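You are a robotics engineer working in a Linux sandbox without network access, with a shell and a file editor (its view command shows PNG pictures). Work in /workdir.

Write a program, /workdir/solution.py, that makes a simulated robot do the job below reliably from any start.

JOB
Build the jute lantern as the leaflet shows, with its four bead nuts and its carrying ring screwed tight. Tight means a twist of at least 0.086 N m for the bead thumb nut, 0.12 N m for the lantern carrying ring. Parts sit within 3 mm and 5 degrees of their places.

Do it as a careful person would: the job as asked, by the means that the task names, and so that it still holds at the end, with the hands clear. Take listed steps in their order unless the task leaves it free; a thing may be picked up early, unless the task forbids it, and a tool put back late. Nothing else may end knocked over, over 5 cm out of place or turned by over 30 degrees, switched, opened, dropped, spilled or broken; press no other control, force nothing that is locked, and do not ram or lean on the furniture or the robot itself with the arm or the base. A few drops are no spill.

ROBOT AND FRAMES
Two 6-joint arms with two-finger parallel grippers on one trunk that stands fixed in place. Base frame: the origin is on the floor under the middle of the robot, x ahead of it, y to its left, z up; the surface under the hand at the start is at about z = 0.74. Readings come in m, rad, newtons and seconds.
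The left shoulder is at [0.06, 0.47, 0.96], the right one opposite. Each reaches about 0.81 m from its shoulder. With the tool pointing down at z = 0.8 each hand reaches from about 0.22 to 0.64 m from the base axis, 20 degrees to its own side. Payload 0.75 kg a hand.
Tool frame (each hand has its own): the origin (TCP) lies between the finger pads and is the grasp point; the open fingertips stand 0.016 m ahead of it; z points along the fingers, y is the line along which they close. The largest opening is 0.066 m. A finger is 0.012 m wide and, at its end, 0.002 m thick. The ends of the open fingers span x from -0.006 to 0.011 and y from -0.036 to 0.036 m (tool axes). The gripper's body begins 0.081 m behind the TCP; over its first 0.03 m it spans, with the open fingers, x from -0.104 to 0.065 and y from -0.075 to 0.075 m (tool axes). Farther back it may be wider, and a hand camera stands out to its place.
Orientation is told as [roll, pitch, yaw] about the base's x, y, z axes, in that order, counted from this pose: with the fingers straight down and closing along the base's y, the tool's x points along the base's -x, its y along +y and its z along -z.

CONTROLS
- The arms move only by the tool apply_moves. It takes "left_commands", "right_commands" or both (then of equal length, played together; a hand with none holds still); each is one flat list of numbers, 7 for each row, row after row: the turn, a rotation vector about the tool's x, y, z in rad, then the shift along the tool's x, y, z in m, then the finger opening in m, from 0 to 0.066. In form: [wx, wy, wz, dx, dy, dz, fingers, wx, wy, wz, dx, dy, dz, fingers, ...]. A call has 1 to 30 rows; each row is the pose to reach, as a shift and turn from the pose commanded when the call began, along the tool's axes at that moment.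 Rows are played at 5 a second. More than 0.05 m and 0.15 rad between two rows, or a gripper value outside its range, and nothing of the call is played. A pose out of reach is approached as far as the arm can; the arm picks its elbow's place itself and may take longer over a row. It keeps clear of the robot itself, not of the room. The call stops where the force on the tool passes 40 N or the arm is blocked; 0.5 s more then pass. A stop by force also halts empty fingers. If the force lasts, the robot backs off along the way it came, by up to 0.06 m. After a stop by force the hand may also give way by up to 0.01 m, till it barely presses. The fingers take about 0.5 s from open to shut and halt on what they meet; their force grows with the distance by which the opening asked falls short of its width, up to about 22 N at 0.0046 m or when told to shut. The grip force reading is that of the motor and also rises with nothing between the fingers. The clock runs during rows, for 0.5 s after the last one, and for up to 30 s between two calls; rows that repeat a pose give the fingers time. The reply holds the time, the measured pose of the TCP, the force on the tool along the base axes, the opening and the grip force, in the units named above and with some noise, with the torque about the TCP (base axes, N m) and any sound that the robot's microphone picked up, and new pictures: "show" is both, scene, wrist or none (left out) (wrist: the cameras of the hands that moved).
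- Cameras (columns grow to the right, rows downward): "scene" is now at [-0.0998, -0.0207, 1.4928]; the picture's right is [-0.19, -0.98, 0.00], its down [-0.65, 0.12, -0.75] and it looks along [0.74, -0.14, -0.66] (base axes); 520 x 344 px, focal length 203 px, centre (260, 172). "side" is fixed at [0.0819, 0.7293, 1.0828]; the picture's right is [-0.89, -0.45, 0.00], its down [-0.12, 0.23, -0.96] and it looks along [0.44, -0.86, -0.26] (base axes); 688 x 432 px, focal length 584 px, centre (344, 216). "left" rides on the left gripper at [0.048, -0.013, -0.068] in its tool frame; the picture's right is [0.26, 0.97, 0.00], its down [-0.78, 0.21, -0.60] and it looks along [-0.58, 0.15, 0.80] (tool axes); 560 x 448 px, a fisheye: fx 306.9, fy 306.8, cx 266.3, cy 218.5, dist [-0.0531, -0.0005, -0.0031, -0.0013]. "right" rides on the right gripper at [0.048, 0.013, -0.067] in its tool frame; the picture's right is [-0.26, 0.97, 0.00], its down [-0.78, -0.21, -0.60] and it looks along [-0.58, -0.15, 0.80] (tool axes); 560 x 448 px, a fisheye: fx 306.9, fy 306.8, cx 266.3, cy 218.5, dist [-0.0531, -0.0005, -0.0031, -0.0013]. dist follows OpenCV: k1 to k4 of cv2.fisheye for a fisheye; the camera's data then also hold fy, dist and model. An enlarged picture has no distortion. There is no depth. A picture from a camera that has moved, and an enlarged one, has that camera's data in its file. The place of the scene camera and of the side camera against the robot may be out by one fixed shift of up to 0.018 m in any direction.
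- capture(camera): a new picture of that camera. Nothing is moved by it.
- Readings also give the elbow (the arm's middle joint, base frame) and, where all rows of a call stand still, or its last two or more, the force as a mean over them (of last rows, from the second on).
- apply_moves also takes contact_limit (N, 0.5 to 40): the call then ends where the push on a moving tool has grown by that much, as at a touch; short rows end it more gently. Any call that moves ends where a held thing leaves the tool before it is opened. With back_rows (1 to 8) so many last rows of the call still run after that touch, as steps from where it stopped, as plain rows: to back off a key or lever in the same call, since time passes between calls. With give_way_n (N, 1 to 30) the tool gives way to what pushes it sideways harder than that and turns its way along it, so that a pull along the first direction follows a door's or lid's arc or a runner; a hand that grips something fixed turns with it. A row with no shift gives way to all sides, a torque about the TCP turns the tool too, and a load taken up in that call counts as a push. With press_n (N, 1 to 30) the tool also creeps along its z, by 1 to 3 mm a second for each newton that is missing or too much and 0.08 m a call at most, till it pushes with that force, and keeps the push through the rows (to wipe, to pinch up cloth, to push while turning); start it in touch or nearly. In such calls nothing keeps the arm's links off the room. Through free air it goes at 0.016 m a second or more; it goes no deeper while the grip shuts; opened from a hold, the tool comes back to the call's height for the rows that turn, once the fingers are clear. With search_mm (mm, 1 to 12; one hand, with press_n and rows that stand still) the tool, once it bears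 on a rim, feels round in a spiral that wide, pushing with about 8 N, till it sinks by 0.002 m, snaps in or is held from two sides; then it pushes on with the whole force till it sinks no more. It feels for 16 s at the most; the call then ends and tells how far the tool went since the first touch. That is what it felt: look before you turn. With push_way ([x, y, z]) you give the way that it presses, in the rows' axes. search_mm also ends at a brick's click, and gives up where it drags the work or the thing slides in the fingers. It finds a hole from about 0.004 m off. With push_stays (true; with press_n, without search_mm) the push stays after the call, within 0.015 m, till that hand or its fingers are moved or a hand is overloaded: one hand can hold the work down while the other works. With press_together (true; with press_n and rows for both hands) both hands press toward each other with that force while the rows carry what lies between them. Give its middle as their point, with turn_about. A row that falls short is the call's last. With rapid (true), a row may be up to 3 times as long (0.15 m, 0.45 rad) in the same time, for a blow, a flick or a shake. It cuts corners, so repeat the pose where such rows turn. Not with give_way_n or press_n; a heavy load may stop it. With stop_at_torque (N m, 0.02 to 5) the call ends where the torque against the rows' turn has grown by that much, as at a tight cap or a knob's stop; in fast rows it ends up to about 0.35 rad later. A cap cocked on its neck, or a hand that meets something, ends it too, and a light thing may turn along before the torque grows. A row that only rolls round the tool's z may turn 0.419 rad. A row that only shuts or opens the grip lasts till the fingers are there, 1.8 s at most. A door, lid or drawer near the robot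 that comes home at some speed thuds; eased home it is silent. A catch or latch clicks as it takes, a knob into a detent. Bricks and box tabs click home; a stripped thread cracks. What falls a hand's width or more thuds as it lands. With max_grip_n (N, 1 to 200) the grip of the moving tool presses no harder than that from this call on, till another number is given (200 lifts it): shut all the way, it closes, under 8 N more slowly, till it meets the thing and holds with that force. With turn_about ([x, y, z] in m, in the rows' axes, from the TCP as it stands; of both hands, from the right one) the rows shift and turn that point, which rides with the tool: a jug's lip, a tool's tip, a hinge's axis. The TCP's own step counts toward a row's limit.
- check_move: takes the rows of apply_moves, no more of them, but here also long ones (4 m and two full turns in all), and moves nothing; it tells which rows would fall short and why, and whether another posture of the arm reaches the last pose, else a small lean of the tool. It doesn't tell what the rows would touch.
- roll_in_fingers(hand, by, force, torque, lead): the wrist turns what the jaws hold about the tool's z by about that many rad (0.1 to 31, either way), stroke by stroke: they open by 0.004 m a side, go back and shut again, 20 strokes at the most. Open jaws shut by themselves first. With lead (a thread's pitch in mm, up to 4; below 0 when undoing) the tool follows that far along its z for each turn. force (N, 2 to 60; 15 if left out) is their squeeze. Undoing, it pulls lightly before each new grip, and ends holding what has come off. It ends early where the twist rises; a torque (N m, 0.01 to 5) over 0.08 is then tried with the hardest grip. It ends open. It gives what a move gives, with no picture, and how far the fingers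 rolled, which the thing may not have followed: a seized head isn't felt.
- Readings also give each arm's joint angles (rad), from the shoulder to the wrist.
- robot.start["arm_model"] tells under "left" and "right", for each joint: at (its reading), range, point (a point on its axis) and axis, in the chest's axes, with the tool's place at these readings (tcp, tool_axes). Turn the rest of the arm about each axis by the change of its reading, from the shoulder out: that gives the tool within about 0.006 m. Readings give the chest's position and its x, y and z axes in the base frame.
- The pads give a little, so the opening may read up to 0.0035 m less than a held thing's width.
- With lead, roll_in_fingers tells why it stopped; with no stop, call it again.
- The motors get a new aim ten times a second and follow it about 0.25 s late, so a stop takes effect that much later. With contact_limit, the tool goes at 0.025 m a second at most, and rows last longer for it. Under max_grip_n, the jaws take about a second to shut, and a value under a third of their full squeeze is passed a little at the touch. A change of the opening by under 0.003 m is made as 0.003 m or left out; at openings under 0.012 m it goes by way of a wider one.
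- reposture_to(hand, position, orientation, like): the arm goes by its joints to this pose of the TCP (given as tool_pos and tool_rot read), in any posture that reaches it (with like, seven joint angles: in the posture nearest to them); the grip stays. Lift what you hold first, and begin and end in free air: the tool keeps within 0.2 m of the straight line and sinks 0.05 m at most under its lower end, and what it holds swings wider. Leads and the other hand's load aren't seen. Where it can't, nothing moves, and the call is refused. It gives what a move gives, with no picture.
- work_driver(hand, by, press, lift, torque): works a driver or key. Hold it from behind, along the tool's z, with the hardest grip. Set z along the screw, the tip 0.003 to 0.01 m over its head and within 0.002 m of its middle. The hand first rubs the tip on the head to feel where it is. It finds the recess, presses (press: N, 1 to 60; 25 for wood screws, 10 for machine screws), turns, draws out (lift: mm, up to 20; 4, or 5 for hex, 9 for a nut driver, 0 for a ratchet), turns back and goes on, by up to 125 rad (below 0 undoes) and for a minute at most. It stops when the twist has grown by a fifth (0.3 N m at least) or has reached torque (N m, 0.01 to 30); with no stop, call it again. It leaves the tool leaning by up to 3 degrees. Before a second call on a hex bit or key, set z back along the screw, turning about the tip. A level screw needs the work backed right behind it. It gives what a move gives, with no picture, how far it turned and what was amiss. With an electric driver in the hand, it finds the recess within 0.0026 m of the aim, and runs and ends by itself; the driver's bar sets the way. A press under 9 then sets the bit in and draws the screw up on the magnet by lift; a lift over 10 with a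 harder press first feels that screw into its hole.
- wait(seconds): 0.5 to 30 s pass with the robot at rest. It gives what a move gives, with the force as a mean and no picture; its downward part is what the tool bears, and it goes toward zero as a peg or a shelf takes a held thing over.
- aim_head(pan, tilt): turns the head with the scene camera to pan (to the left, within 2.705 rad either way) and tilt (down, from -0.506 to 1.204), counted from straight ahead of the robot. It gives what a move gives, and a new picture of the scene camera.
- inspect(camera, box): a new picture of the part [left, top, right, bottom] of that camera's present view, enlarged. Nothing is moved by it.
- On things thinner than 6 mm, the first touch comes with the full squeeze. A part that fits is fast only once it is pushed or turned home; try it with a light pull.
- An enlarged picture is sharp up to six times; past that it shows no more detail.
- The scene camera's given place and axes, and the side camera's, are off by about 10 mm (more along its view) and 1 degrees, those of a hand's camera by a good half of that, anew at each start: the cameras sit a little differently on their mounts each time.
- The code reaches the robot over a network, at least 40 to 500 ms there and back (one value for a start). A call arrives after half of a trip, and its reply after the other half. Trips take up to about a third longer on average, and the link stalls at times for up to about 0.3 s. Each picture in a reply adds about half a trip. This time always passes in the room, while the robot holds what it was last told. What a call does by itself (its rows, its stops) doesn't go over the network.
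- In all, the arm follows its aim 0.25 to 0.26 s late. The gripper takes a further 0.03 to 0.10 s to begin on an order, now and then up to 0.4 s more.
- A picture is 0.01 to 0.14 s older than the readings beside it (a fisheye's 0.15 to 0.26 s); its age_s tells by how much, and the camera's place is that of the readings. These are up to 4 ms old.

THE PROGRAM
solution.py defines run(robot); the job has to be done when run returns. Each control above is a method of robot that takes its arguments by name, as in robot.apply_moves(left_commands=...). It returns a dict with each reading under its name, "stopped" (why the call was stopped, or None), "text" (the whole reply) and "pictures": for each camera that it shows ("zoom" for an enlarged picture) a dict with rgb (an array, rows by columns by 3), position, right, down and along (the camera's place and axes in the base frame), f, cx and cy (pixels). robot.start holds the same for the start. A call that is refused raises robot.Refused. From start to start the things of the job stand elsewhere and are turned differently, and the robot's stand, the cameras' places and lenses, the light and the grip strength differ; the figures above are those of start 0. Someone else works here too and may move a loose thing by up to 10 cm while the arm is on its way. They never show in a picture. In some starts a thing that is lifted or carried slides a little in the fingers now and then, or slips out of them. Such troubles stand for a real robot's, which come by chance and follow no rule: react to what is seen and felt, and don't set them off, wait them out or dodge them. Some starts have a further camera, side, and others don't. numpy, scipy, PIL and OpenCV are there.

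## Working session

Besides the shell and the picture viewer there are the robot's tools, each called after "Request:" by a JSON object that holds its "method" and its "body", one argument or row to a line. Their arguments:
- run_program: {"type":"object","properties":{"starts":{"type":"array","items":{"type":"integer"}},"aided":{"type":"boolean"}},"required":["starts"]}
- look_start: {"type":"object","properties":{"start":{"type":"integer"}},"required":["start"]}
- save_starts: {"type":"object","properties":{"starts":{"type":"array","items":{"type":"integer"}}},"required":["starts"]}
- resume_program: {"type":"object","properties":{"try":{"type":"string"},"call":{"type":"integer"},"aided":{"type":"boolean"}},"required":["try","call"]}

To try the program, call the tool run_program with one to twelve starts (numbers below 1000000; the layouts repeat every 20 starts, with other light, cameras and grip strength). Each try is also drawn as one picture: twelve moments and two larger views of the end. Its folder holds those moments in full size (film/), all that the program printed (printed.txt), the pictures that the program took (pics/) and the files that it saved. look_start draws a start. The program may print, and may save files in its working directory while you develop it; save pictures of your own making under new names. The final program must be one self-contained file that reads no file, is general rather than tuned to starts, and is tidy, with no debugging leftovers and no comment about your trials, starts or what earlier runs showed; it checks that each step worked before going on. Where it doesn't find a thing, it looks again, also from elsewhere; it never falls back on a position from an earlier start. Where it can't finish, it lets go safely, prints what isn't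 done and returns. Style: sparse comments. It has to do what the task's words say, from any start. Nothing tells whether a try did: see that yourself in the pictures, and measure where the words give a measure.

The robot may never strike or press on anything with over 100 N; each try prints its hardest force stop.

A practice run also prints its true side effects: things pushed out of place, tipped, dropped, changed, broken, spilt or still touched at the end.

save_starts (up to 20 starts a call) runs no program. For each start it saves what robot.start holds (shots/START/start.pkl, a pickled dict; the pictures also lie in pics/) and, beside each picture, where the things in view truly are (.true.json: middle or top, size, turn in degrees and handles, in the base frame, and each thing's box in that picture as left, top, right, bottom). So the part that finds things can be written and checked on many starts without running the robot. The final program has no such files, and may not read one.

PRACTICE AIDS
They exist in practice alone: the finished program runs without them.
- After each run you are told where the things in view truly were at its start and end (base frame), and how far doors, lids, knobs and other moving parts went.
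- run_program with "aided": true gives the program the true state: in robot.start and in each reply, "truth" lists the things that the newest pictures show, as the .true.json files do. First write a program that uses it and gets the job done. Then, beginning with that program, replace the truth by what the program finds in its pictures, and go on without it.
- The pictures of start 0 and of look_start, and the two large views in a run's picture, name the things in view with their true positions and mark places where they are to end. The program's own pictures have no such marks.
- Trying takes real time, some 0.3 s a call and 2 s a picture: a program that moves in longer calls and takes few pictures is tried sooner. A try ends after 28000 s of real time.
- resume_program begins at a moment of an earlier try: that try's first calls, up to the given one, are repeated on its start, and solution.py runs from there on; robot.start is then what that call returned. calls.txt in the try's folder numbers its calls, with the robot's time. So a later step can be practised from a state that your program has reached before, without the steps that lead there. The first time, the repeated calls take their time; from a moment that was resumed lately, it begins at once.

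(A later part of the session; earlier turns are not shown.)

```bash
cd /workdir && cat src/j_job.py
```

```text
# ---------------------------------------------------------------- the job

RELAY = 1.2
STANDS = dict(post=yawed(EYE, 360, 45), ring=yawed(RING_LYING, 360, 45), candle=[EYE] + yawed(ON_SIDE, 360, 45))
# Pitch and depth of the thread, the squeeze to turn with, and the twist to end at.
THREADS = dict(nut=(0.8 * MM, 5.3 * MM, 20, 0.14), ring=(1.0 * MM, 8 * MM, 14, 0.18))


class Planner(Finder):
    """Each plan is a cost and the first thing to do."""

    def stage(self, arm, part, grips, poses, rise, spare=1.0, more=()):
        return Stage(arm, grips, poses, rise, self.obstacles(arm, [part], False) + list(more), spare, len(grips.T) == 1)

    def sources(self, part):
        """For each arm that may begin: its grips, and the stage of picking up unless it holds the part already."""
        arm, grips, poses = self.holder(part), self.grips[part.name], part.T @ TURNS[part.name]
        if arm:
            grips = arm.hold[None]
            grips.T = inv(arm.grip)[None]
            return {arm: (grips, [])}
        if part.name in FLIPS and lean_of(part.T) > 0.5:
            poses = np.r_[poses, part.T @ FLIPS[part.name] @ TURNS[part.name]]
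        return {arm: (grips, [self.stage(arm, part, grips, poses, LIFT)]) for arm in self.arms}

    def begin(self, arm, part, grip, poses, then):
        return then if arm.held is part else partial(self.pick, arm, part, grip, poses[0], LIFT)

    def at_place(self, arm, part, grips, place):
        drops = np.repeat(place.drops, len(place.turns))
        poses = shifted(np.tile(place.T @ place.turns, (len(place.drops), 1, 1)), np.outer(drops, UP))
        stage = self.stage(arm, part, grips, poses, place.mouths[0] + 0.014 - drops[:, None, None], 0.5)
        stage.cost += (1.0 * (drops > 0) + 40 * drops)[:, None]
        return stage

    def last_leg(self, arm, part, place):
        """Where the part is to go after a change of grip; a lying candle has to be stood up first."""
        grips = self.grips[part.name]
        if part.name != 'candle' or lean_of(part.T) < 0.5:
            return self.at_place(arm, part, grips, place)
        stage = self.stage(arm, part, grips, at(*self.free_spots(part)[0]) @ TURNS[part.name], LIFT)
        stage.cost += RELAY
        return stage

    def plan(self, parts, place, straight=True):
        """The cheapest way for one of the parts to its place: straight, by way of the mat, or from hand to hand."""
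        best, sources = (np.inf, None, None), {part: self.sources(part) for part in parts}
        for part in parts if straight else []:
            for arm, (grips, picks) in sources[part].items():
                cost, j, poses = cheapest(*picks, self.at_place(arm, part, grips, place), limit=best[0])
                if poses:
                    best = cost, part, self.begin(arm, part, grips[j], poses, partial(self.insert, arm, place, poses[-1]))
        for part in parts:
            puts = {arm: self.last_leg(arm, part, place) for arm in self.arms}
            least = min(cheapest(*picks)[0] if picks else 0 for _, picks in sources[part].values())
            least += RELAY + min(cheapest(stage, limit=best[0] - RELAY - least)[0] for stage in puts.values())
            for ways in [self.handovers] * (part.name in ('panel', 'plate')) + [self.stopovers]:
                if least < best[0]:
                    best = min([best, *ways(part, sources[part], puts, best[0])], key=first)
        note('PLAN', place.kind, best[0], best[2] and best[2].func.__name__, best[2] and [a.name for a in best[2].args if isinstance(a, Arm)][0])
        return best

    def free_spots(self, part):
        """Spots on the mat with room for the part, those first that both hands reach well and that were seen bare."""
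        points = np.c_[tuple(grid(np.arange(-0.16, 0.11, 0.03), np.arange(-0.27, 0.28, 0.03), [0]))]
        size = 0.03 if part.name == 'ring' else part.shape.width
        things = [thing for thing in self.landmarks[1:] + self.parts if thing is not part] + [self.leaflet]
        room = clearance(np.c_[points + 0.008 * UP, np.full(len(points), size)][:, None], things, 0.06)
        far = np.max([norm(points - arm.frames(HOME)[0][:3, 3], axis=1) for arm in self.arms], 0)
        around = (points[:, None] + np.r_[circle(6), [UP * 0]] * size).reshape(-1, 3)
        bare = np.any([survey.bare(around, []) for survey in self.overviews], 0).reshape(len(points), -1).all(1)
        fits = (room > 0.02) & (points[:, 0] - size > DIM['mat_x0'] * MM)
        return points[fits][np.argsort((far - 2 * room - bare)[fits])]

    def stands(self, part):
        """Poses in which the part can be left, each with the way to leave it there."""
        if part.name not in ('panel', 'plate'):
            turns = STANDS.get(part.name, [EYE])[:1 if part.name == 'candle' and lean_of(part.T) < 0.5 else None]
            for point, R in itertools.product(self.free_spots(part)[:8 if len(turns) == 1 else 4], turns):
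                yield resting(part.shape, R, point), self.set_down
        elif self.holder(part):
            for point in HOLDERS[part.name]:
                slot = Place(part.name, self.bench, point, [14])
                if not any(slot.has_entered(other) for other in self.loose(part.name)):
                    yield slot.T, partial(self.slot_in, slot) if part.name == 'panel' else self.set_down

    def stopovers(self, part, sources, puts, limit):
        for T, leave in self.stands(part):
            poses = T @ TURNS[part.name]
            rest = RELAY + min(cheapest(self.stage(arm, part, put.grips, poses, LIFT), put, limit=limit - RELAY)[0]
                               for arm, put in puts.items())
            for arm, (grips, picks) in sources.items() if rest < limit else []:
                cost, j, found = cheapest(*picks, self.stage(arm, part, grips, poses, LIFT), limit=limit - rest)
                if found:
                    limit = cost + rest - 0.05
                    yield cost + rest, part, self.begin(arm, part, grips[j], found, partial(leave, arm, found[-1]))

    def handovers(self, part, sources, puts, limit):
        for giver, (grips, picks) in sources.items():
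            taker = self.other(giver)
            for ahead, yaw in itertools.product((0.3, 0.37), vec(0, 25, -25, 50, -50) * DEG):
                poses = at(*carry(self.trunk.T, vec(ahead, 0, 0))[:2], 0.2, yaw) @ TURNS[part.name]
                take = self.stage(taker, part, puts[taker].grips, poses, 0)
                for _ in range(8):
                    rest, k, taken = cheapest(take, puts[taker], limit=limit - RELAY)
                    if not taken:
                        break
                    grip = take.grips[k]
                    T = taken[0] @ grip.T
                    hands = [body for step in (0, T[:3, :3] @ grip.out) for body in taker.bodies(taker.solve(shifted(T, step)), grip.gap())]
                    cost, j, found = cheapest(*picks, self.stage(giver, part, grips, poses, 0, more=hands), limit=limit - RELAY - rest)
                    if found:
                        limit = cost + rest + RELAY - 0.05
                        then = partial(self.hand_over, giver, found[-1], grip, inv(found[-1]) @ taken[0])
                        yield cost + rest + RELAY, part, self.begin(giver, part, grips[j], found, then)
                        break
                    take.cost[norm((poses[:, None] @ take.grips.T - T)[..., :3, 3], axis=-1) < 0.008] = np.inf


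class Builder(Planner):
    def __init__(self, robot):
        super().__init__(robot)
        self.done, self.mishaps = [], (Trouble, robot.Refused, ValueError)

    def places(self):
        """The leaflet's steps in their order."""
        base, rod = self.base, DIM['rod']
        yield Place('socket', base, (0, 0, 12), [6], drops=[3])
        yield Place('candle', base, (0, 0, 15.5), [14.5], drops=[8])
        for k in (0, 3, 1, 2):
            yield Place('post', base, (*np.multiply(CORNERS[k], rod), 12), [129, 108, 6], np.pi + k * np.pi / 2)
        for i, j in ((1, 0), (-1, 0), (0, 1), (0, -1)):
            posts = [part for part in self.built if part.name == 'post' and part.p @ (i, j, 0) > 0]
            label = 'lattice' if j else 'rosette'
            yield Place('panel', base, (i * rod, j * rod, 18), [100], abs(j) * np.pi / 2, label, posts, drops=[10, 20, 30, 40])
        yield Place('plate', base, (0, 0, 118), [23])
        plate = self.built[-1]
        for k in (0, 3, 1, 2):
            yield Place('nut', base, (*np.multiply(CORNERS[k], rod), 139), [9.5], slack=1.5)
        yield Place('roof', plate, (0, 0, 0), [8], guides=[plate])
        roof = self.built[-1]
        yield Place('ring', roof, (0, 0, DIM['knob_z'] + 8), [2], guides=[roof], slack=1.2)

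    def candidates(self, place):
        return [part for part in self.loose(place.kind) if part.label == place.label]

    def choose(self, place):
        """Looks the bench over and returns the part that is best taken next."""
        self.scan()
        if not self.candidates(place):
            self.hunt(lambda: self.candidates(place))
        parts = self.candidates(place)
        if not parts:
            raise Trouble(f'no {place.kind} is in sight')
        part = parts[0] if len(parts) == 1 else self.plan(parts, place)[1] or parts[0]
        return part if part.name in HOLDERS and part.shown else self.examine(part)

    def fetch(self, place, regrip):
        """Gets a part of the right kind into its place, and returns the arm that holds it there."""
        part = next((part for part in self.parts if part not in self.built and part.name == place.kind
                     and (self.holder(part) or place.has_entered(part))), None) or self.choose(place)
        if place.has_entered(part) and not self.holder(part):
            return self.reseat(part, place)
        regrip &= bool(self.holder(part))
        for _ in range(7):
            action = self.plan([part], place, not regrip)[2] or regrip and self.plan([part], place)[2]
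            if not action:
                break
            action()
            if action.func == self.insert:
                return action.args[0]
            regrip = False
        raise Trouble(f'no hand can bring the {part.name} to its place')

    def reseat(self, part, place):
        """Takes hold again of a part that has stuck on its way in, and brings it home."""
        (_, j, poses), arm = min([(cheapest(*picks), arm) for arm, (_, picks) in self.sources(part).items()], key=lambda way: way[0][0])
        if not poses:
            raise Trouble(f'no hand can reach the stuck {part.name}')
        self.pick(arm, part, self.grips[part.name][j], poses[0], 0)
        self.insert(arm, place, place.T @ place.turn_of(part))
        return arm

    def put(self, place, attempt):
        arm = self.fetch(place, attempt % 2 == 0)
        part = arm.held
        self.jostled()
        self.let_go(arm)
        for wide in (1, 9):
            part.cov = wide * spread(1, 1.5, 1, 2)
            place.confine(part)
            (share, _), = self.look([arm, self.other(arm), self.head], [part], [self.spot(part)])
            if share > 0.45:
                break
        aside, height, lean = place.miss(part)
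        note('PLACED', part.name, share, aside / MM, height / MM, lean / DEG)
        if share < 0.25:
            self.forget(part)
        if share < 0.25 or aside > 3 * MM or height > place.slack + MM or lean > 5 * DEG:
            raise Trouble(f'the {part.name} does not sit in its place')
        if place.kind not in THREADS:
            place.settle(part)
        self.built.append(part)

    def screw(self, place, attempt):
        """Turns the last part home stroke by stroke, and judges by its height and by the twist that it takes."""
        part = self.built[-1]
        pitch, depth, squeeze, torque = THREADS[part.name]
        height = place.miss(part)[1]
        _, arm, grip, high, low = min([self.arc(arm, part, place.T @ at(0, 0, height)) for arm in self.arms], key=first)
        if not grip:
            raise Trouble(f'no hand can turn the {part.name}')
        period = 1e-3 if part.name == 'nut' else np.pi if high - low > np.pi else np.pi / 2
        note('ARC', part.name, arm.name, np.arccos(-grip.T[2, 2]) / DEG, high / DEG, low / DEG)

        def poses(headings, drops=0.0):
            return place.T @ frame(rot_z(headings), np.multiply.outer(height - drops, UP)) @ grip.T

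        def start():
            return min(high + 0.2 - (high + 0.2 - yaw_of(inv(place.T) @ part.T)) % period, high)

        def sweep(begin, end, drop=0.0):
            shares = np.linspace(0, 1, int(abs(end - begin) / (7.8 * DEG)) + 2)[1:]
            return arm.solve(poses(begin + shares * (end - begin), shares * drop))

        self.park(self.other(arm))
        part.T = place.T @ at(0, 0, height, yaw_of(inv(place.T) @ part.T))
        self.reach(arm, part, Grips(**{**vars(grip), 'T': inv(part.T) @ poses(start())}))
        turned, looked, overrun, felt, idle = 0.0, 0.0, 0.0, 0, []
        while turned < 2 * np.pi * (depth / pitch + 4):
            headings = np.linspace(high, low, 60)
            headings = headings[leeway(arm.solve(poses(headings))) > -0.02]
            high, low = headings[[0, -1]] if len(headings) > 30 else (high, low)
            begin = heading = start()
            self.adjust(arm, poses(heading), carry(place.T, height * UP), 0.7 * MM, 3)
            arm.set_gap(0, max_grip_n=squeeze)
            note('shut', state(self, arm))
            if arm.opening < 4 * MM:
                raise Trouble(f'the grip missed the {part.name}')
            near, tight = height + depth < pitch * (1.1 + (begin - low) / (2 * np.pi)), False
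            while heading > low + 1e-3 and not tight and not (felt and begin - heading > 0.5):
                end = max(heading - 0.7, low) if near else low
                try:
                    arm.play(sweep(heading, end, pitch * (heading - end) / (2 * np.pi) + 0.5 * MM), free=False, stop_at_torque=torque)
                except Stopped:
                    tight, end = True, heading + wrap(yaw_of(inv(place.T) @ arm.hand() @ inv(grip.T)) - heading)
                height = max(height - pitch * (heading - end) / (2 * np.pi), -depth)
                heading, twist = end, arm.moment @ arm.hand()[:3, 2] / max(-grip.T[2, 2], 0.7)
                note('   turn', heading / DEG, 'twist', twist, tight, state(self, arm), 'lag', (arm.command - arm.q) * 1e3)
                tight |= near and len(idle) > 0 and np.median(idle) - twist > 0.7 * torque
                idle += [twist] * (not near or len(idle) < 3)
            turned, overrun = turned + begin - heading, overrun + (begin - heading) * (height + depth < 0.6 * MM)
            part.T = place.T @ at(0, 0, height, yaw_of(inv(place.T) @ part.T) + heading - begin)
            arm.play([arm.q], free=False)
            arm.set_gap(grip.gap())
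            arm.play(sweep(heading, start()), rest=2)
            if near or tight or part.name == 'ring' or turned > looked + 4.5:
                part.cov, looked = spread(0.3, 6, 0.4, 0.8), turned
                self.jostled()
                self.look([arm, self.head], [part], [self.spot(part)])
                height = place.miss(part)[1]
            felt = felt + 1 if tight and height + depth < 1.2 * MM else max(felt - 1, 0)
            note('STROKE', 'turns', turned / 2 / np.pi, 'height', (height + depth) / MM, 'tight', tight, 'felt', felt, 'over', overrun / 2 / np.pi)
            if felt == 3 or overrun > 2.8 * np.pi * MM / pitch:
                return self.let_go(arm)
        raise Trouble(f'the {part.name} does not screw home')

    def recover(self, place):
        """Brings both hands into the clear after a mishap."""
        for arm in self.arms:
            if arm.held and not self.has_load(arm):
                self.forget(arm.held)
                arm.held = None
            if arm.held:
                inside = place.has_entered(arm.held)
                rise = place.mouths[0] + 0.014 - place.miss(arm.held)[1] if inside else LIFT - arm.held.p[2]
                if rise > 0:
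                    arm.slide(shifted(arm.hand(), UP * rise), 0.004, rest=2, partly=True)
            elif arm.hold:
                self.let_go(arm)
        self.find_base()

    def persist(self, step, place):
        for attempt in range(1, 7):
            try:
                return step(place, attempt)
            except self.mishaps as trouble:
                note('TROUBLE', repr(trouble))
                last = trouble
            try:
                self.recover(place)
            except self.mishaps as trouble:
                print(f'No clean way out: {trouble}.')
        raise last

    def prepare(self):
        for arm in self.arms:
            arm.sync(HOME)
        self.find_kit()
        self.find_leaflet(self.overview())
        self.scan()
        for arm in self.arms:
            self.tune(arm)
            self.park(arm)

    def fit_in(self, place):
        self.persist(self.put, place)
        if place.kind in THREADS:
            self.persist(self.screw, place)
        self.done.append(place)

    def check_lantern(self):
        """Looks at the finished lantern with the hands away."""
        for arm in self.arms:
            self.park(arm)
        self.find_base()
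        for place, part in zip(self.done[-2:], self.built[-2:]):
            part.cov = spread(1.5, 2, 1.5, 1.5)
            (share, _), = self.look([self.head], [part], [self.spot(part)])
            aside, height, lean = place.miss(part)
            note('FINAL', part.name, share, aside / MM, height / MM, lean / DEG)
            if share < 0.25 or aside > 3 * MM or height > 3 * MM or lean > 5 * DEG:
                raise Trouble(f'the {part.name} has left its place')

    def put_away(self, arm):
        """Leaves the held part on a stand or, failing that, on the mat as it hangs."""
        part = arm.held
        grips = self.sources(part)[arm][0]
        spots = [(resting(part.shape, part.T[:3, :3], point), self.set_down) for point in self.free_spots(part)[:8]]
        for T, leave in [*self.stands(part), *spots]:
            poses = cheapest(self.stage(arm, part, grips, T @ TURNS[part.name], LIFT))[2]
            if poses:
                return leave(arm, poses[0])

    def withdraw(self):
        for arm in self.arms:
            try:
                if arm.held:
                    self.put_away(arm)
                self.park(arm)
            except self.mishaps as trouble:
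                print(f'The {arm.name} arm stays where it is: {trouble}.')


def run(robot):
    builder = Builder(robot)
    try:
        builder.prepare()
        for place in builder.places():
            builder.fit_in(place)
        builder.check_lantern()
        print('The lantern is built.')
    except builder.mishaps as trouble:
        left = {kind: count - sum(place.kind == kind for place in builder.done) for kind, count in KIT.items()}
        print(f'Not done: {trouble}. Still to fit:', ', '.join(f'{n} x {kind}' for kind, n in left.items() if n) or 'nothing')
        builder.withdraw()
```

```bash
cd /workdir && cat src/a_geom.py src/c_vision.py
```

```text
"""Builds the jute lantern: finds the kit, plans tilted grasps, and seats each part under the cameras."""
import itertools
from functools import partial

import cv2
import numpy as np
from scipy.sparse.csgraph import dijkstra
from scipy.spatial import ConvexHull
from scipy.spatial.transform import Rotation

MM = 1e-3
DEG = np.pi / 180
UP = np.array([0.0, 0.0, 1.0])
EYE = np.eye(3)
norm = np.linalg.norm


class Trouble(Exception):
    """A step did not work out."""


class Stopped(Trouble):
    """The robot ended a move early."""


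# ---------------------------------------------------------------- geometry

def vec(*values):
    return np.array(values, float)


def first(items):
    return items[0]


def unit(v):
    return v / np.maximum(norm(v, axis=-1, keepdims=True), 1e-12)


def wrap(angle, period=2 * np.pi):
    return (angle + period / 2) % period - period / 2


def axis_turn(angle, i, j):
    angle = np.asarray(angle, float)
    R = np.zeros(angle.shape + (3, 3))
    R[..., 3 - i - j, 3 - i - j] = 1
    R[..., i, i] = R[..., j, j] = np.cos(angle)
    R[..., j, i] = np.sin(angle)
    R[..., i, j] = -R[..., j, i]
    return R


def rot_x(angle):
    return axis_turn(angle, 1, 2)


def rot_y(angle):
    return axis_turn(angle, 2, 0)


def rot_z(angle):
    return axis_turn(angle, 0, 1)


def turn(w):
    return Rotation.from_rotvec(w).as_matrix()


def turn_vector(R):
    return Rotation.from_matrix(R.reshape(-1, 3, 3)).as_rotvec().reshape(R.shape[:-1])


def shortest_turn(a, b):
    axis = np.cross(a, b)
    if norm(axis) < 1e-9:
        return EYE if a @ b > 0 else turn(np.pi * unit(np.cross(a, [0.3, 0.5, 0.8])))
    return turn(unit(axis) * np.arctan2(norm(axis), a @ b))


def frame(R=EYE, p=(0.0, 0.0, 0.0)):
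    R, p = np.asarray(R, float), np.asarray(p, float)
    T = np.zeros(np.broadcast_shapes(R.shape[:-2], p.shape[:-1]) + (4, 4))
    T[..., :3, :3] = R
    T[..., :3, 3] = p
    T[..., 3, 3] = 1
    return T


def at(x, y, z, yaw=0.0):
    return frame(rot_z(yaw), (x, y, z))


def inv(T):
    R = np.swapaxes(T[..., :3, :3], -1, -2)
    return frame(R, -(R @ T[..., :3, 3:])[..., 0])


def carry(T, points):
    return points @ np.swapaxes(T[..., :3, :3], -1, -2) + (T[..., None, :3, 3] if np.ndim(points) > 1 else T[:3, 3])


def shifted(T, step):
    return frame(T[..., :3, :3], T[..., :3, 3] + step)


def nudged(T, twist):
    return frame(turn(twist[:3]) @ T[:3, :3], T[:3, 3] + twist[3:])


def squared(T):
    u, _, v = np.linalg.svd(T[:3, :3])
    return frame(u @ v, T[:3, 3])


def twist_between(A, B):
    return np.concatenate([turn_vector(B[..., :3, :3] @ np.swapaxes(A[..., :3, :3], -1, -2)), (B - A)[..., :3, 3]], -1)


def between(A, B, shares):
    twist = np.outer(shares, twist_between(A, B))
    return frame(turn(twist[:, :3]) @ A[:3, :3], A[:3, 3] + twist[:, 3:])


def turned_about(T, R, point):
    return frame(R, point - R @ point) @ T


def spread(lean, yaw, side, height):
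    return np.diag(vec(lean * DEG, lean * DEG, yaw * DEG, side * MM, side * MM, height * MM) ** 2)


def lean_of(T):
    return float(np.arccos(np.clip(T[2, 2], -1, 1)))


def yaw_of(T):
    return float(np.arctan2(T[1, 0] - T[0, 1], T[0, 0] + T[1, 1]))


def circle(n, phase=0.0):
    a = (np.arange(n) + phase) * 2 * np.pi / n
    return np.c_[np.cos(a), np.sin(a), np.zeros(n)]


# ---------------------------------------------------------------- matching shapes to pictures

class Body:
    """A thing or a camera: its pose in the kit's frame and how unsure that is."""

    def __init__(self, name, T, shape=None, cov=None):
        self.name, self.T, self.shape, self.cov = name, T, shape, cov
        self.riders, self.label, self.shown = [], None, 1.0

    @property
    def p(self):
        return self.T[:3, 3]


def given_pose(picture):
    return squared(frame(np.c_[picture['right'], picture['down'], picture['along']], picture['position']))


class Lens:
    def __init__(self, picture):
        self.f = vec(picture['f'], picture.get('fy', picture['f']))
        self.centre = vec(picture['cx'], picture['cy']) - 0.5
        self.dist = np.array(picture['dist'], float) if picture.get('model') == 'fisheye' else None
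        self.size = vec(*picture['rgb'].shape[1::-1])

    def bend(self, angle):
        return angle * (1 + sum(k * angle ** (2 * i + 2) for i, k in enumerate(self.dist)))

    def project(self, local):
        if self.dist is None:
            return local[:, :2] / np.maximum(local[:, 2:], 1e-4) * self.f + self.centre
        angle = np.minimum(np.arctan2(norm(local[:, :2], axis=1), local[:, 2]), 1.45)
        return unit(local[:, :2]) * self.bend(angle)[:, None] * self.f + self.centre

    def rays(self, pixels):
        flat = (pixels - self.centre) / self.f
        if self.dist is None:
            return unit(np.c_[flat, np.ones(len(flat))])
        angles = np.linspace(0, 1.45, 600)
        angle = np.interp(norm(flat, axis=1), self.bend(angles), angles)[:, None]
        return np.c_[unit(flat) * np.sin(angle), np.cos(angle)]

    def shows(self, pixels, margin=3):
        inside = np.all((pixels > margin) & (pixels < self.size - 1 - margin), axis=1)
        return inside if self.dist is None else inside & (norm((pixels - self.centre) / self.f, axis=1) < 0.96)


def tones(rgb):
    r, g, b = np.moveaxis(np.log((rgb.astype(np.float32) + 10) / 180), -1, 0)
    return np.stack([(r + g + b) / 3, r - g, (r + g) / 2 - b], -1)


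class View:
    def __init__(self, picture, camera):
        self.camera, self.lens, self.rgb = camera, Lens(picture), picture['rgb']
        self.levels = {}

    def level(self, k):
        if k not in self.levels:
            self.levels = {k: cv2.GaussianBlur(self.rgb.astype(np.float32), (0, 0), 0.6 * k)}
        return self.levels[k]

    def project(self, points):
        return self.lens.project(carry(inv(self.camera.T), np.atleast_2d(points)))

    def sample(self, points):
        return cv2.remap(self.rgb, self.project(points)[None].astype(np.float32), None, cv2.INTER_LINEAR)[0]

    def rays(self, pixels):
        return self.lens.rays(np.atleast_2d(pixels)) @ self.camera.T[:3, :3].T

    def on_level(self, pixels, z):
        rays = self.rays(pixels)
        return self.camera.p + rays * ((z - self.camera.p[2]) / np.minimum(rays[:, 2], -1e-3))[:, None]


def cast(eye, rays, things):
    """For each ray: distance, index of the thing hit, paint and upward part of the normal."""
    n = len(rays)
    depth, owner, paint, rise = np.full(n, 9.0), np.full(n, -1), np.zeros(n, int), np.zeros(n)

    def near(origin, ways, middle, radius):
        gap = middle - origin
        rest = gap @ gap - radius ** 2
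        return np.flatnonzero(ways @ gap > np.sqrt(rest)) if rest > 0 else np.arange(len(ways))

    for k, thing in enumerate(things):
        shape, R = thing.shape, thing.T[:3, :3]
        some = near(eye, rays, R @ shape.middle + thing.p, shape.radius)
        if not len(some):
            continue
        origin, ways = (eye - thing.p) @ R, rays[some] @ R
        for planes, paints, middle, radius, _, _ in shape.solids:
            few = near(origin, ways, middle, radius)
            if not len(few):
                continue
            slope = ways[few] @ planes[:, :3].T
            t = -(planes[:, :3] @ origin + planes[:, 3]) / np.where(slope == 0, 1e-12, slope)
            entering = np.where(slope < 0, t, -np.inf)
            face, enter = entering.argmax(1), entering.max(1)
            hit = (enter > 0.02) & (enter < np.where(slope >= 0, t, np.inf).min(1)) & (enter < depth[some[few]])
            i, face = some[few[hit]], face[hit]
            depth[i], owner[i], paint[i], rise[i] = enter[hit], k, paints[face], planes[face, :3] @ R[2]
    return depth, owner, paint, rise


def visible_edges(view, things, wanted, spacing):
    """Outline samples of the wanted things that this view shows, with the surfaces on their two sides."""
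    eye, parts = view.camera.p, []
    for k, thing in enumerate(things):
        if thing in wanted:
            points, tangents, *rest = thing.shape.outline(carry(inv(thing.T), eye))
            parts.append([carry(thing.T, points), tangents @ thing.T[:3, :3].T, *rest, np.full(len(points), k)])
    X, tangent, length, weight, rank, owner = (np.concatenate(p) for p in zip(*parts))
    uv = view.project(X)
    along = (view.project(X + tangent * 1e-5) - uv) / 1e-5
    distance = norm(X - eye, axis=1)
    keep = np.flatnonzero(view.lens.shows(uv) & (weight > 0) & (rank * spacing < norm(along, axis=1) * length)
                          & ((X - eye) @ view.camera.T[:3, 2] > 0.2 * distance))
    X, uv, weight, owner, distance = X[keep], uv[keep], weight[keep], owner[keep], distance[keep]
    normal = unit(along[keep]) @ vec([0, 1], [-1, 0])
    grain = distance / view.lens.f[0]
    aside = normal * np.maximum(0.8, 0.45 * MM / grain)[:, None]
    depth, hit, paint, rise = (a.reshape(2, -1) for a in cast(eye, view.rays(np.r_[uv - aside, uv + aside]), things))
    slack = 3.5 * MM + 4 * grain
    own = hit == owner
    seen = np.any(own & (np.abs(depth - distance) < 2 * slack), 0) & np.all(depth > distance - np.where(own, 2, 1) * slack, 0)
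    seen &= np.any(depth > distance - 0.3 * MM - grain, 0) | ((depth[0] + depth[1]) / 2 > distance - slack / 3)
    flat = np.all(own, 0) & (paint[0] == paint[1]) & (np.abs(rise[0] - rise[1]) < 0.02) & (rise[0] > 0.7)
    seen &= ~flat | (np.abs(depth[0] - depth[1]) > slack)
    X, uv, normal = X[seen], uv[seen], normal[seen]
    pull = np.stack([np.sum((view.project(X + EYE[i] * 1e-5) - uv) * normal, 1) for i in range(3)], 1) / 1e-5
    return dict(X=X, uv=uv, normal=normal, pull=pull, weight=weight[seen], owner=owner[seen],
                paint=paint[:, seen], rise=rise[:, seen])


def hue_match(seen, paint):
    expected = PALETTE[paint][:, None]
    bleach = np.clip((seen[..., 0] - 0.05) / 0.3, 0, 1) + 0.6 * np.clip((-1.2 - seen[..., 0]) / 0.7, 0, 1)
    hue = expected[..., 1:3]
    share = np.sum(seen[..., 1:] * hue, -1) / np.maximum(np.sum(hue * hue, -1), 1e-6)
    miss = seen[..., 1:] - hue * np.clip(share, 0.85 * (1 - bleach), 1.3)[..., None]
    return np.exp(-0.5 * np.sum(miss * miss, -1) / expected[..., 3] ** 2)


def edge_candidates(view, edges, scale, reach, count=4):
    """The likeliest places of each edge along its normal (pixels), and their strengths."""
    steps = np.arange(-reach - 3, reach + 4) * scale
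    normal = edges['normal']
    colour = 0
    for side in (-1.5, 0, 1.5):
        middle = edges['uv'] + normal[:, ::-1] * [side * scale, -side * scale]
        grid = (middle[:, None] + normal[:, None] * steps[:, None]).astype(np.float32)
        colour = colour + cv2.remap(view.level(scale), grid, None, cv2.INTER_LINEAR, borderMode=cv2.BORDER_REPLICATE) / 3
    profile = tones(colour)
    change = profile[:, 4:-2] - profile[:, 2:-4]
    size = norm(change * [1, 1.3, 1], axis=-1)
    paint = edges['paint']
    shade = PALETTE[paint, 0] + 0.35 * edges['rise']
    known = np.all(PALETTE[paint, 3] < 1, 0)
    contrast = np.where(known, shade[1] - shade[0], 0)[:, None]
    doubt = np.where(change[..., 0] * contrast < 0, np.clip(np.abs(contrast) / 0.3 - 0.9, 0, 1), 0)
    hue = np.where(known[:, None], PALETTE[paint[1], 1:3] - PALETTE[paint[0], 1:3], 0)
    hue_step = np.sum(change[..., 1:] * unit(hue)[:, None], -1)
    by_hue = norm(hue, axis=1)[:, None] > 0.55
    size = np.where(by_hue, 1.3 * np.maximum(hue_step, 0) + 0.2 * size, size)
    trust = (0.04 + hue_match(profile[:, :-6], paint[0]) * hue_match(profile[:, 6:], paint[1])) * (1 - 0.85 * doubt * ~by_hue)
    before, centre, after = size[:, :-2], size[:, 1:-1], size[:, 2:]
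    strength = np.where((centre > before) & (centre >= after), centre ** 2 / (centre ** 2 + 0.006) * trust[:, 1:-1], 0)
    strength *= 0.4 + 0.6 * centre / np.maximum(centre.max(1, keepdims=True), 1e-6)
    best = np.argsort(-strength, 1)[:, :count]
    rows = np.arange(len(best))[:, None]
    slope = colour[:, 2:] - colour[:, :-2]
    way = slope[rows, best + 3] / (colour[rows, best + 4] + 10) ** 2
    way = np.where(by_hue[..., None], (hue @ vec([1, -1, 0], [0.5, 0.5, -1]))[:, None] / (colour[rows, best + 4] + 10), way)
    near = np.sum(slope[rows[..., None], best[..., None] + np.arange(1, 6)] * way[:, :, None], -1)
    top = 1 + near[..., 1:4].argmax(-1)
    before, centre, after = (np.take_along_axis(near, top[..., None] + k, -1)[..., 0] for k in (-1, 0, 1))
    place = steps[best + 2 + top] + scale * np.clip(0.5 * (after - before) / np.maximum(2 * centre - before - after, 1e-9), -0.5, 0.5)
    return place, strength[rows, best]


def settle(J, place, strength, weight, width, mean, root, starts):
    """Annealed soft matching in units of the prior, from several starts; returns the best step and its information."""
    A = (J @ root / width[:, None]).astype(np.float32)
    place = ((place - (J @ mean)[:, None]) / width[:, None]).astype(np.float32)
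    strength, weight, size = strength.astype(np.float32), weight.astype(np.float32), A.shape[1]
    z, loose = starts
    z = z.astype(np.float32)
    pairs = (A[:, :, None] * A[:, None, :]).reshape(len(A), -1)
    for n, sigma in enumerate(np.r_[np.geomspace(max(loose, 1.0), 1.0, 7), 1.0, 1.0].astype(np.float32)):
        miss = place - (z @ A.T)[:, :, None]
        fitness = strength * np.exp(np.maximum(-0.5 * (miss / sigma) ** 2, -30))
        total = fitness.sum(2) + 0.12
        score = np.log(total / 0.12) @ weight * 0.25 - 0.5 * np.sum(z * z, 1)
        if n in (4, 8):
            order = np.argsort(-score)[:6 if n == 4 else 1]
            z, miss, fitness, total = z[order], miss[order], fitness[order], total[order]
        share = weight / total * 0.25 / sigma ** 2
        H = ((fitness.sum(2) * share) @ pairs).reshape(-1, size, size).astype(float) + np.eye(size)
        z = z + np.linalg.solve(H, (((fitness * miss).sum(2) * share) @ A - z)[..., None])[..., 0].astype(np.float32)
    return z[0].astype(float), H[0], 1 - 0.12 / total[0]


def fit(views, things, free, wanted=None, starts=24, rounds=4, spacing=7.0):
    """Moves the free bodies so that the outlines of the wanted things fall on the pictures' edges.

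    Returns, for each wanted thing, the share of its visible outline that was found and the number of its samples.
    """
    wanted = things if wanted is None else wanted
    prior = [body.T for body in free]
    groups = [[body] + [rider for rider in body.riders if rider not in free] for body in free]
    size = 6 * len(free)
    root = np.zeros((size, size))
    for k, body in enumerate(free):
        values, axes = np.linalg.eigh(body.cov)
        root[6 * k:6 * k + 6, 6 * k:6 * k + 6] = axes * np.sqrt(np.maximum(values, 1e-14))
    doubt, random, result = root, np.random.default_rng(0), {thing: (0.0, 0) for thing in wanted}
    for n in range(rounds):
        rows = []
        for view in views:
            edges = visible_edges(view, things, wanted, spacing * (1.5 if n == 0 and rounds > 2 else 1))
            if not len(edges['X']):
                continue
            J = np.zeros((len(edges['X']), size))
            for k, body in enumerate(free):
                sign = -1 if body is view.camera else np.isin(edges['owner'], [i for i, thing in enumerate(things) if thing in groups[k]])
                J[:, 6 * k:6 * k + 6] = np.c_[np.cross(edges['X'] - body.p, edges['pull']), edges['pull']] * np.reshape(sign, (-1, 1))
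            unsure = np.percentile(norm(J @ doubt, axis=1), 75)
            scale = int(np.clip(round(unsure / 6), 1, 6))
            place, strength = edge_candidates(view, edges, scale, int(np.clip(2.8 * unsure / scale + 5, 6, 26)))
            grain = norm(edges['pull'], axis=1) * MM
            width = np.hypot(0.8 * scale, 0.2 * grain)
            rows.append((J, place, strength, edges['weight'], width, edges['owner'], np.full(len(J), unsure) / width))
        if not rows:
            return result
        J, place, strength, weight, width, owner, loose = (np.concatenate(part) for part in zip(*rows))
        mean = np.concatenate([twist_between(body.T, T) for body, T in zip(free, prior)])
        loose = float(np.percentile(loose, 75))
        count = starts if n == 0 else max(starts // 4, 1) if loose > 2 else 1
        trial = random.normal(size=(count, size)) * 1.2
        trial[0] = 0
        z, H, found = settle(J, place, strength, weight, width, mean, root,
                             (np.linalg.solve(root, doubt @ trial.T - mean[:, None]).T, loose * (0.5 if count > 1 else 1)))
        step = mean + root @ z
        for k, body in enumerate(free):
            move = nudged(body.T, step[6 * k:6 * k + 6]) @ inv(body.T)
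            for member in groups[k]:
                member.T = squared(move @ member.T)
        values, axes = np.linalg.eigh(H)
        doubt = root @ axes * np.minimum(np.maximum(4 / np.sqrt(values), 0.3 ** (n + 1)), 1)
        result = {thing: (float(found[mine].mean()), int(mine.sum())) if mine.any() else (0.0, 0)
                  for thing in wanted for mine in [owner == things.index(thing)]}
        if loose < 2 and np.percentile(np.abs(J @ step) / width, 90) < 0.7:
            break
    cov = root @ np.linalg.solve(H, root.T)
    for k, body in enumerate(free):
        body.cov = cov[6 * k:6 * k + 6, 6 * k:6 * k + 6]
    return result
```

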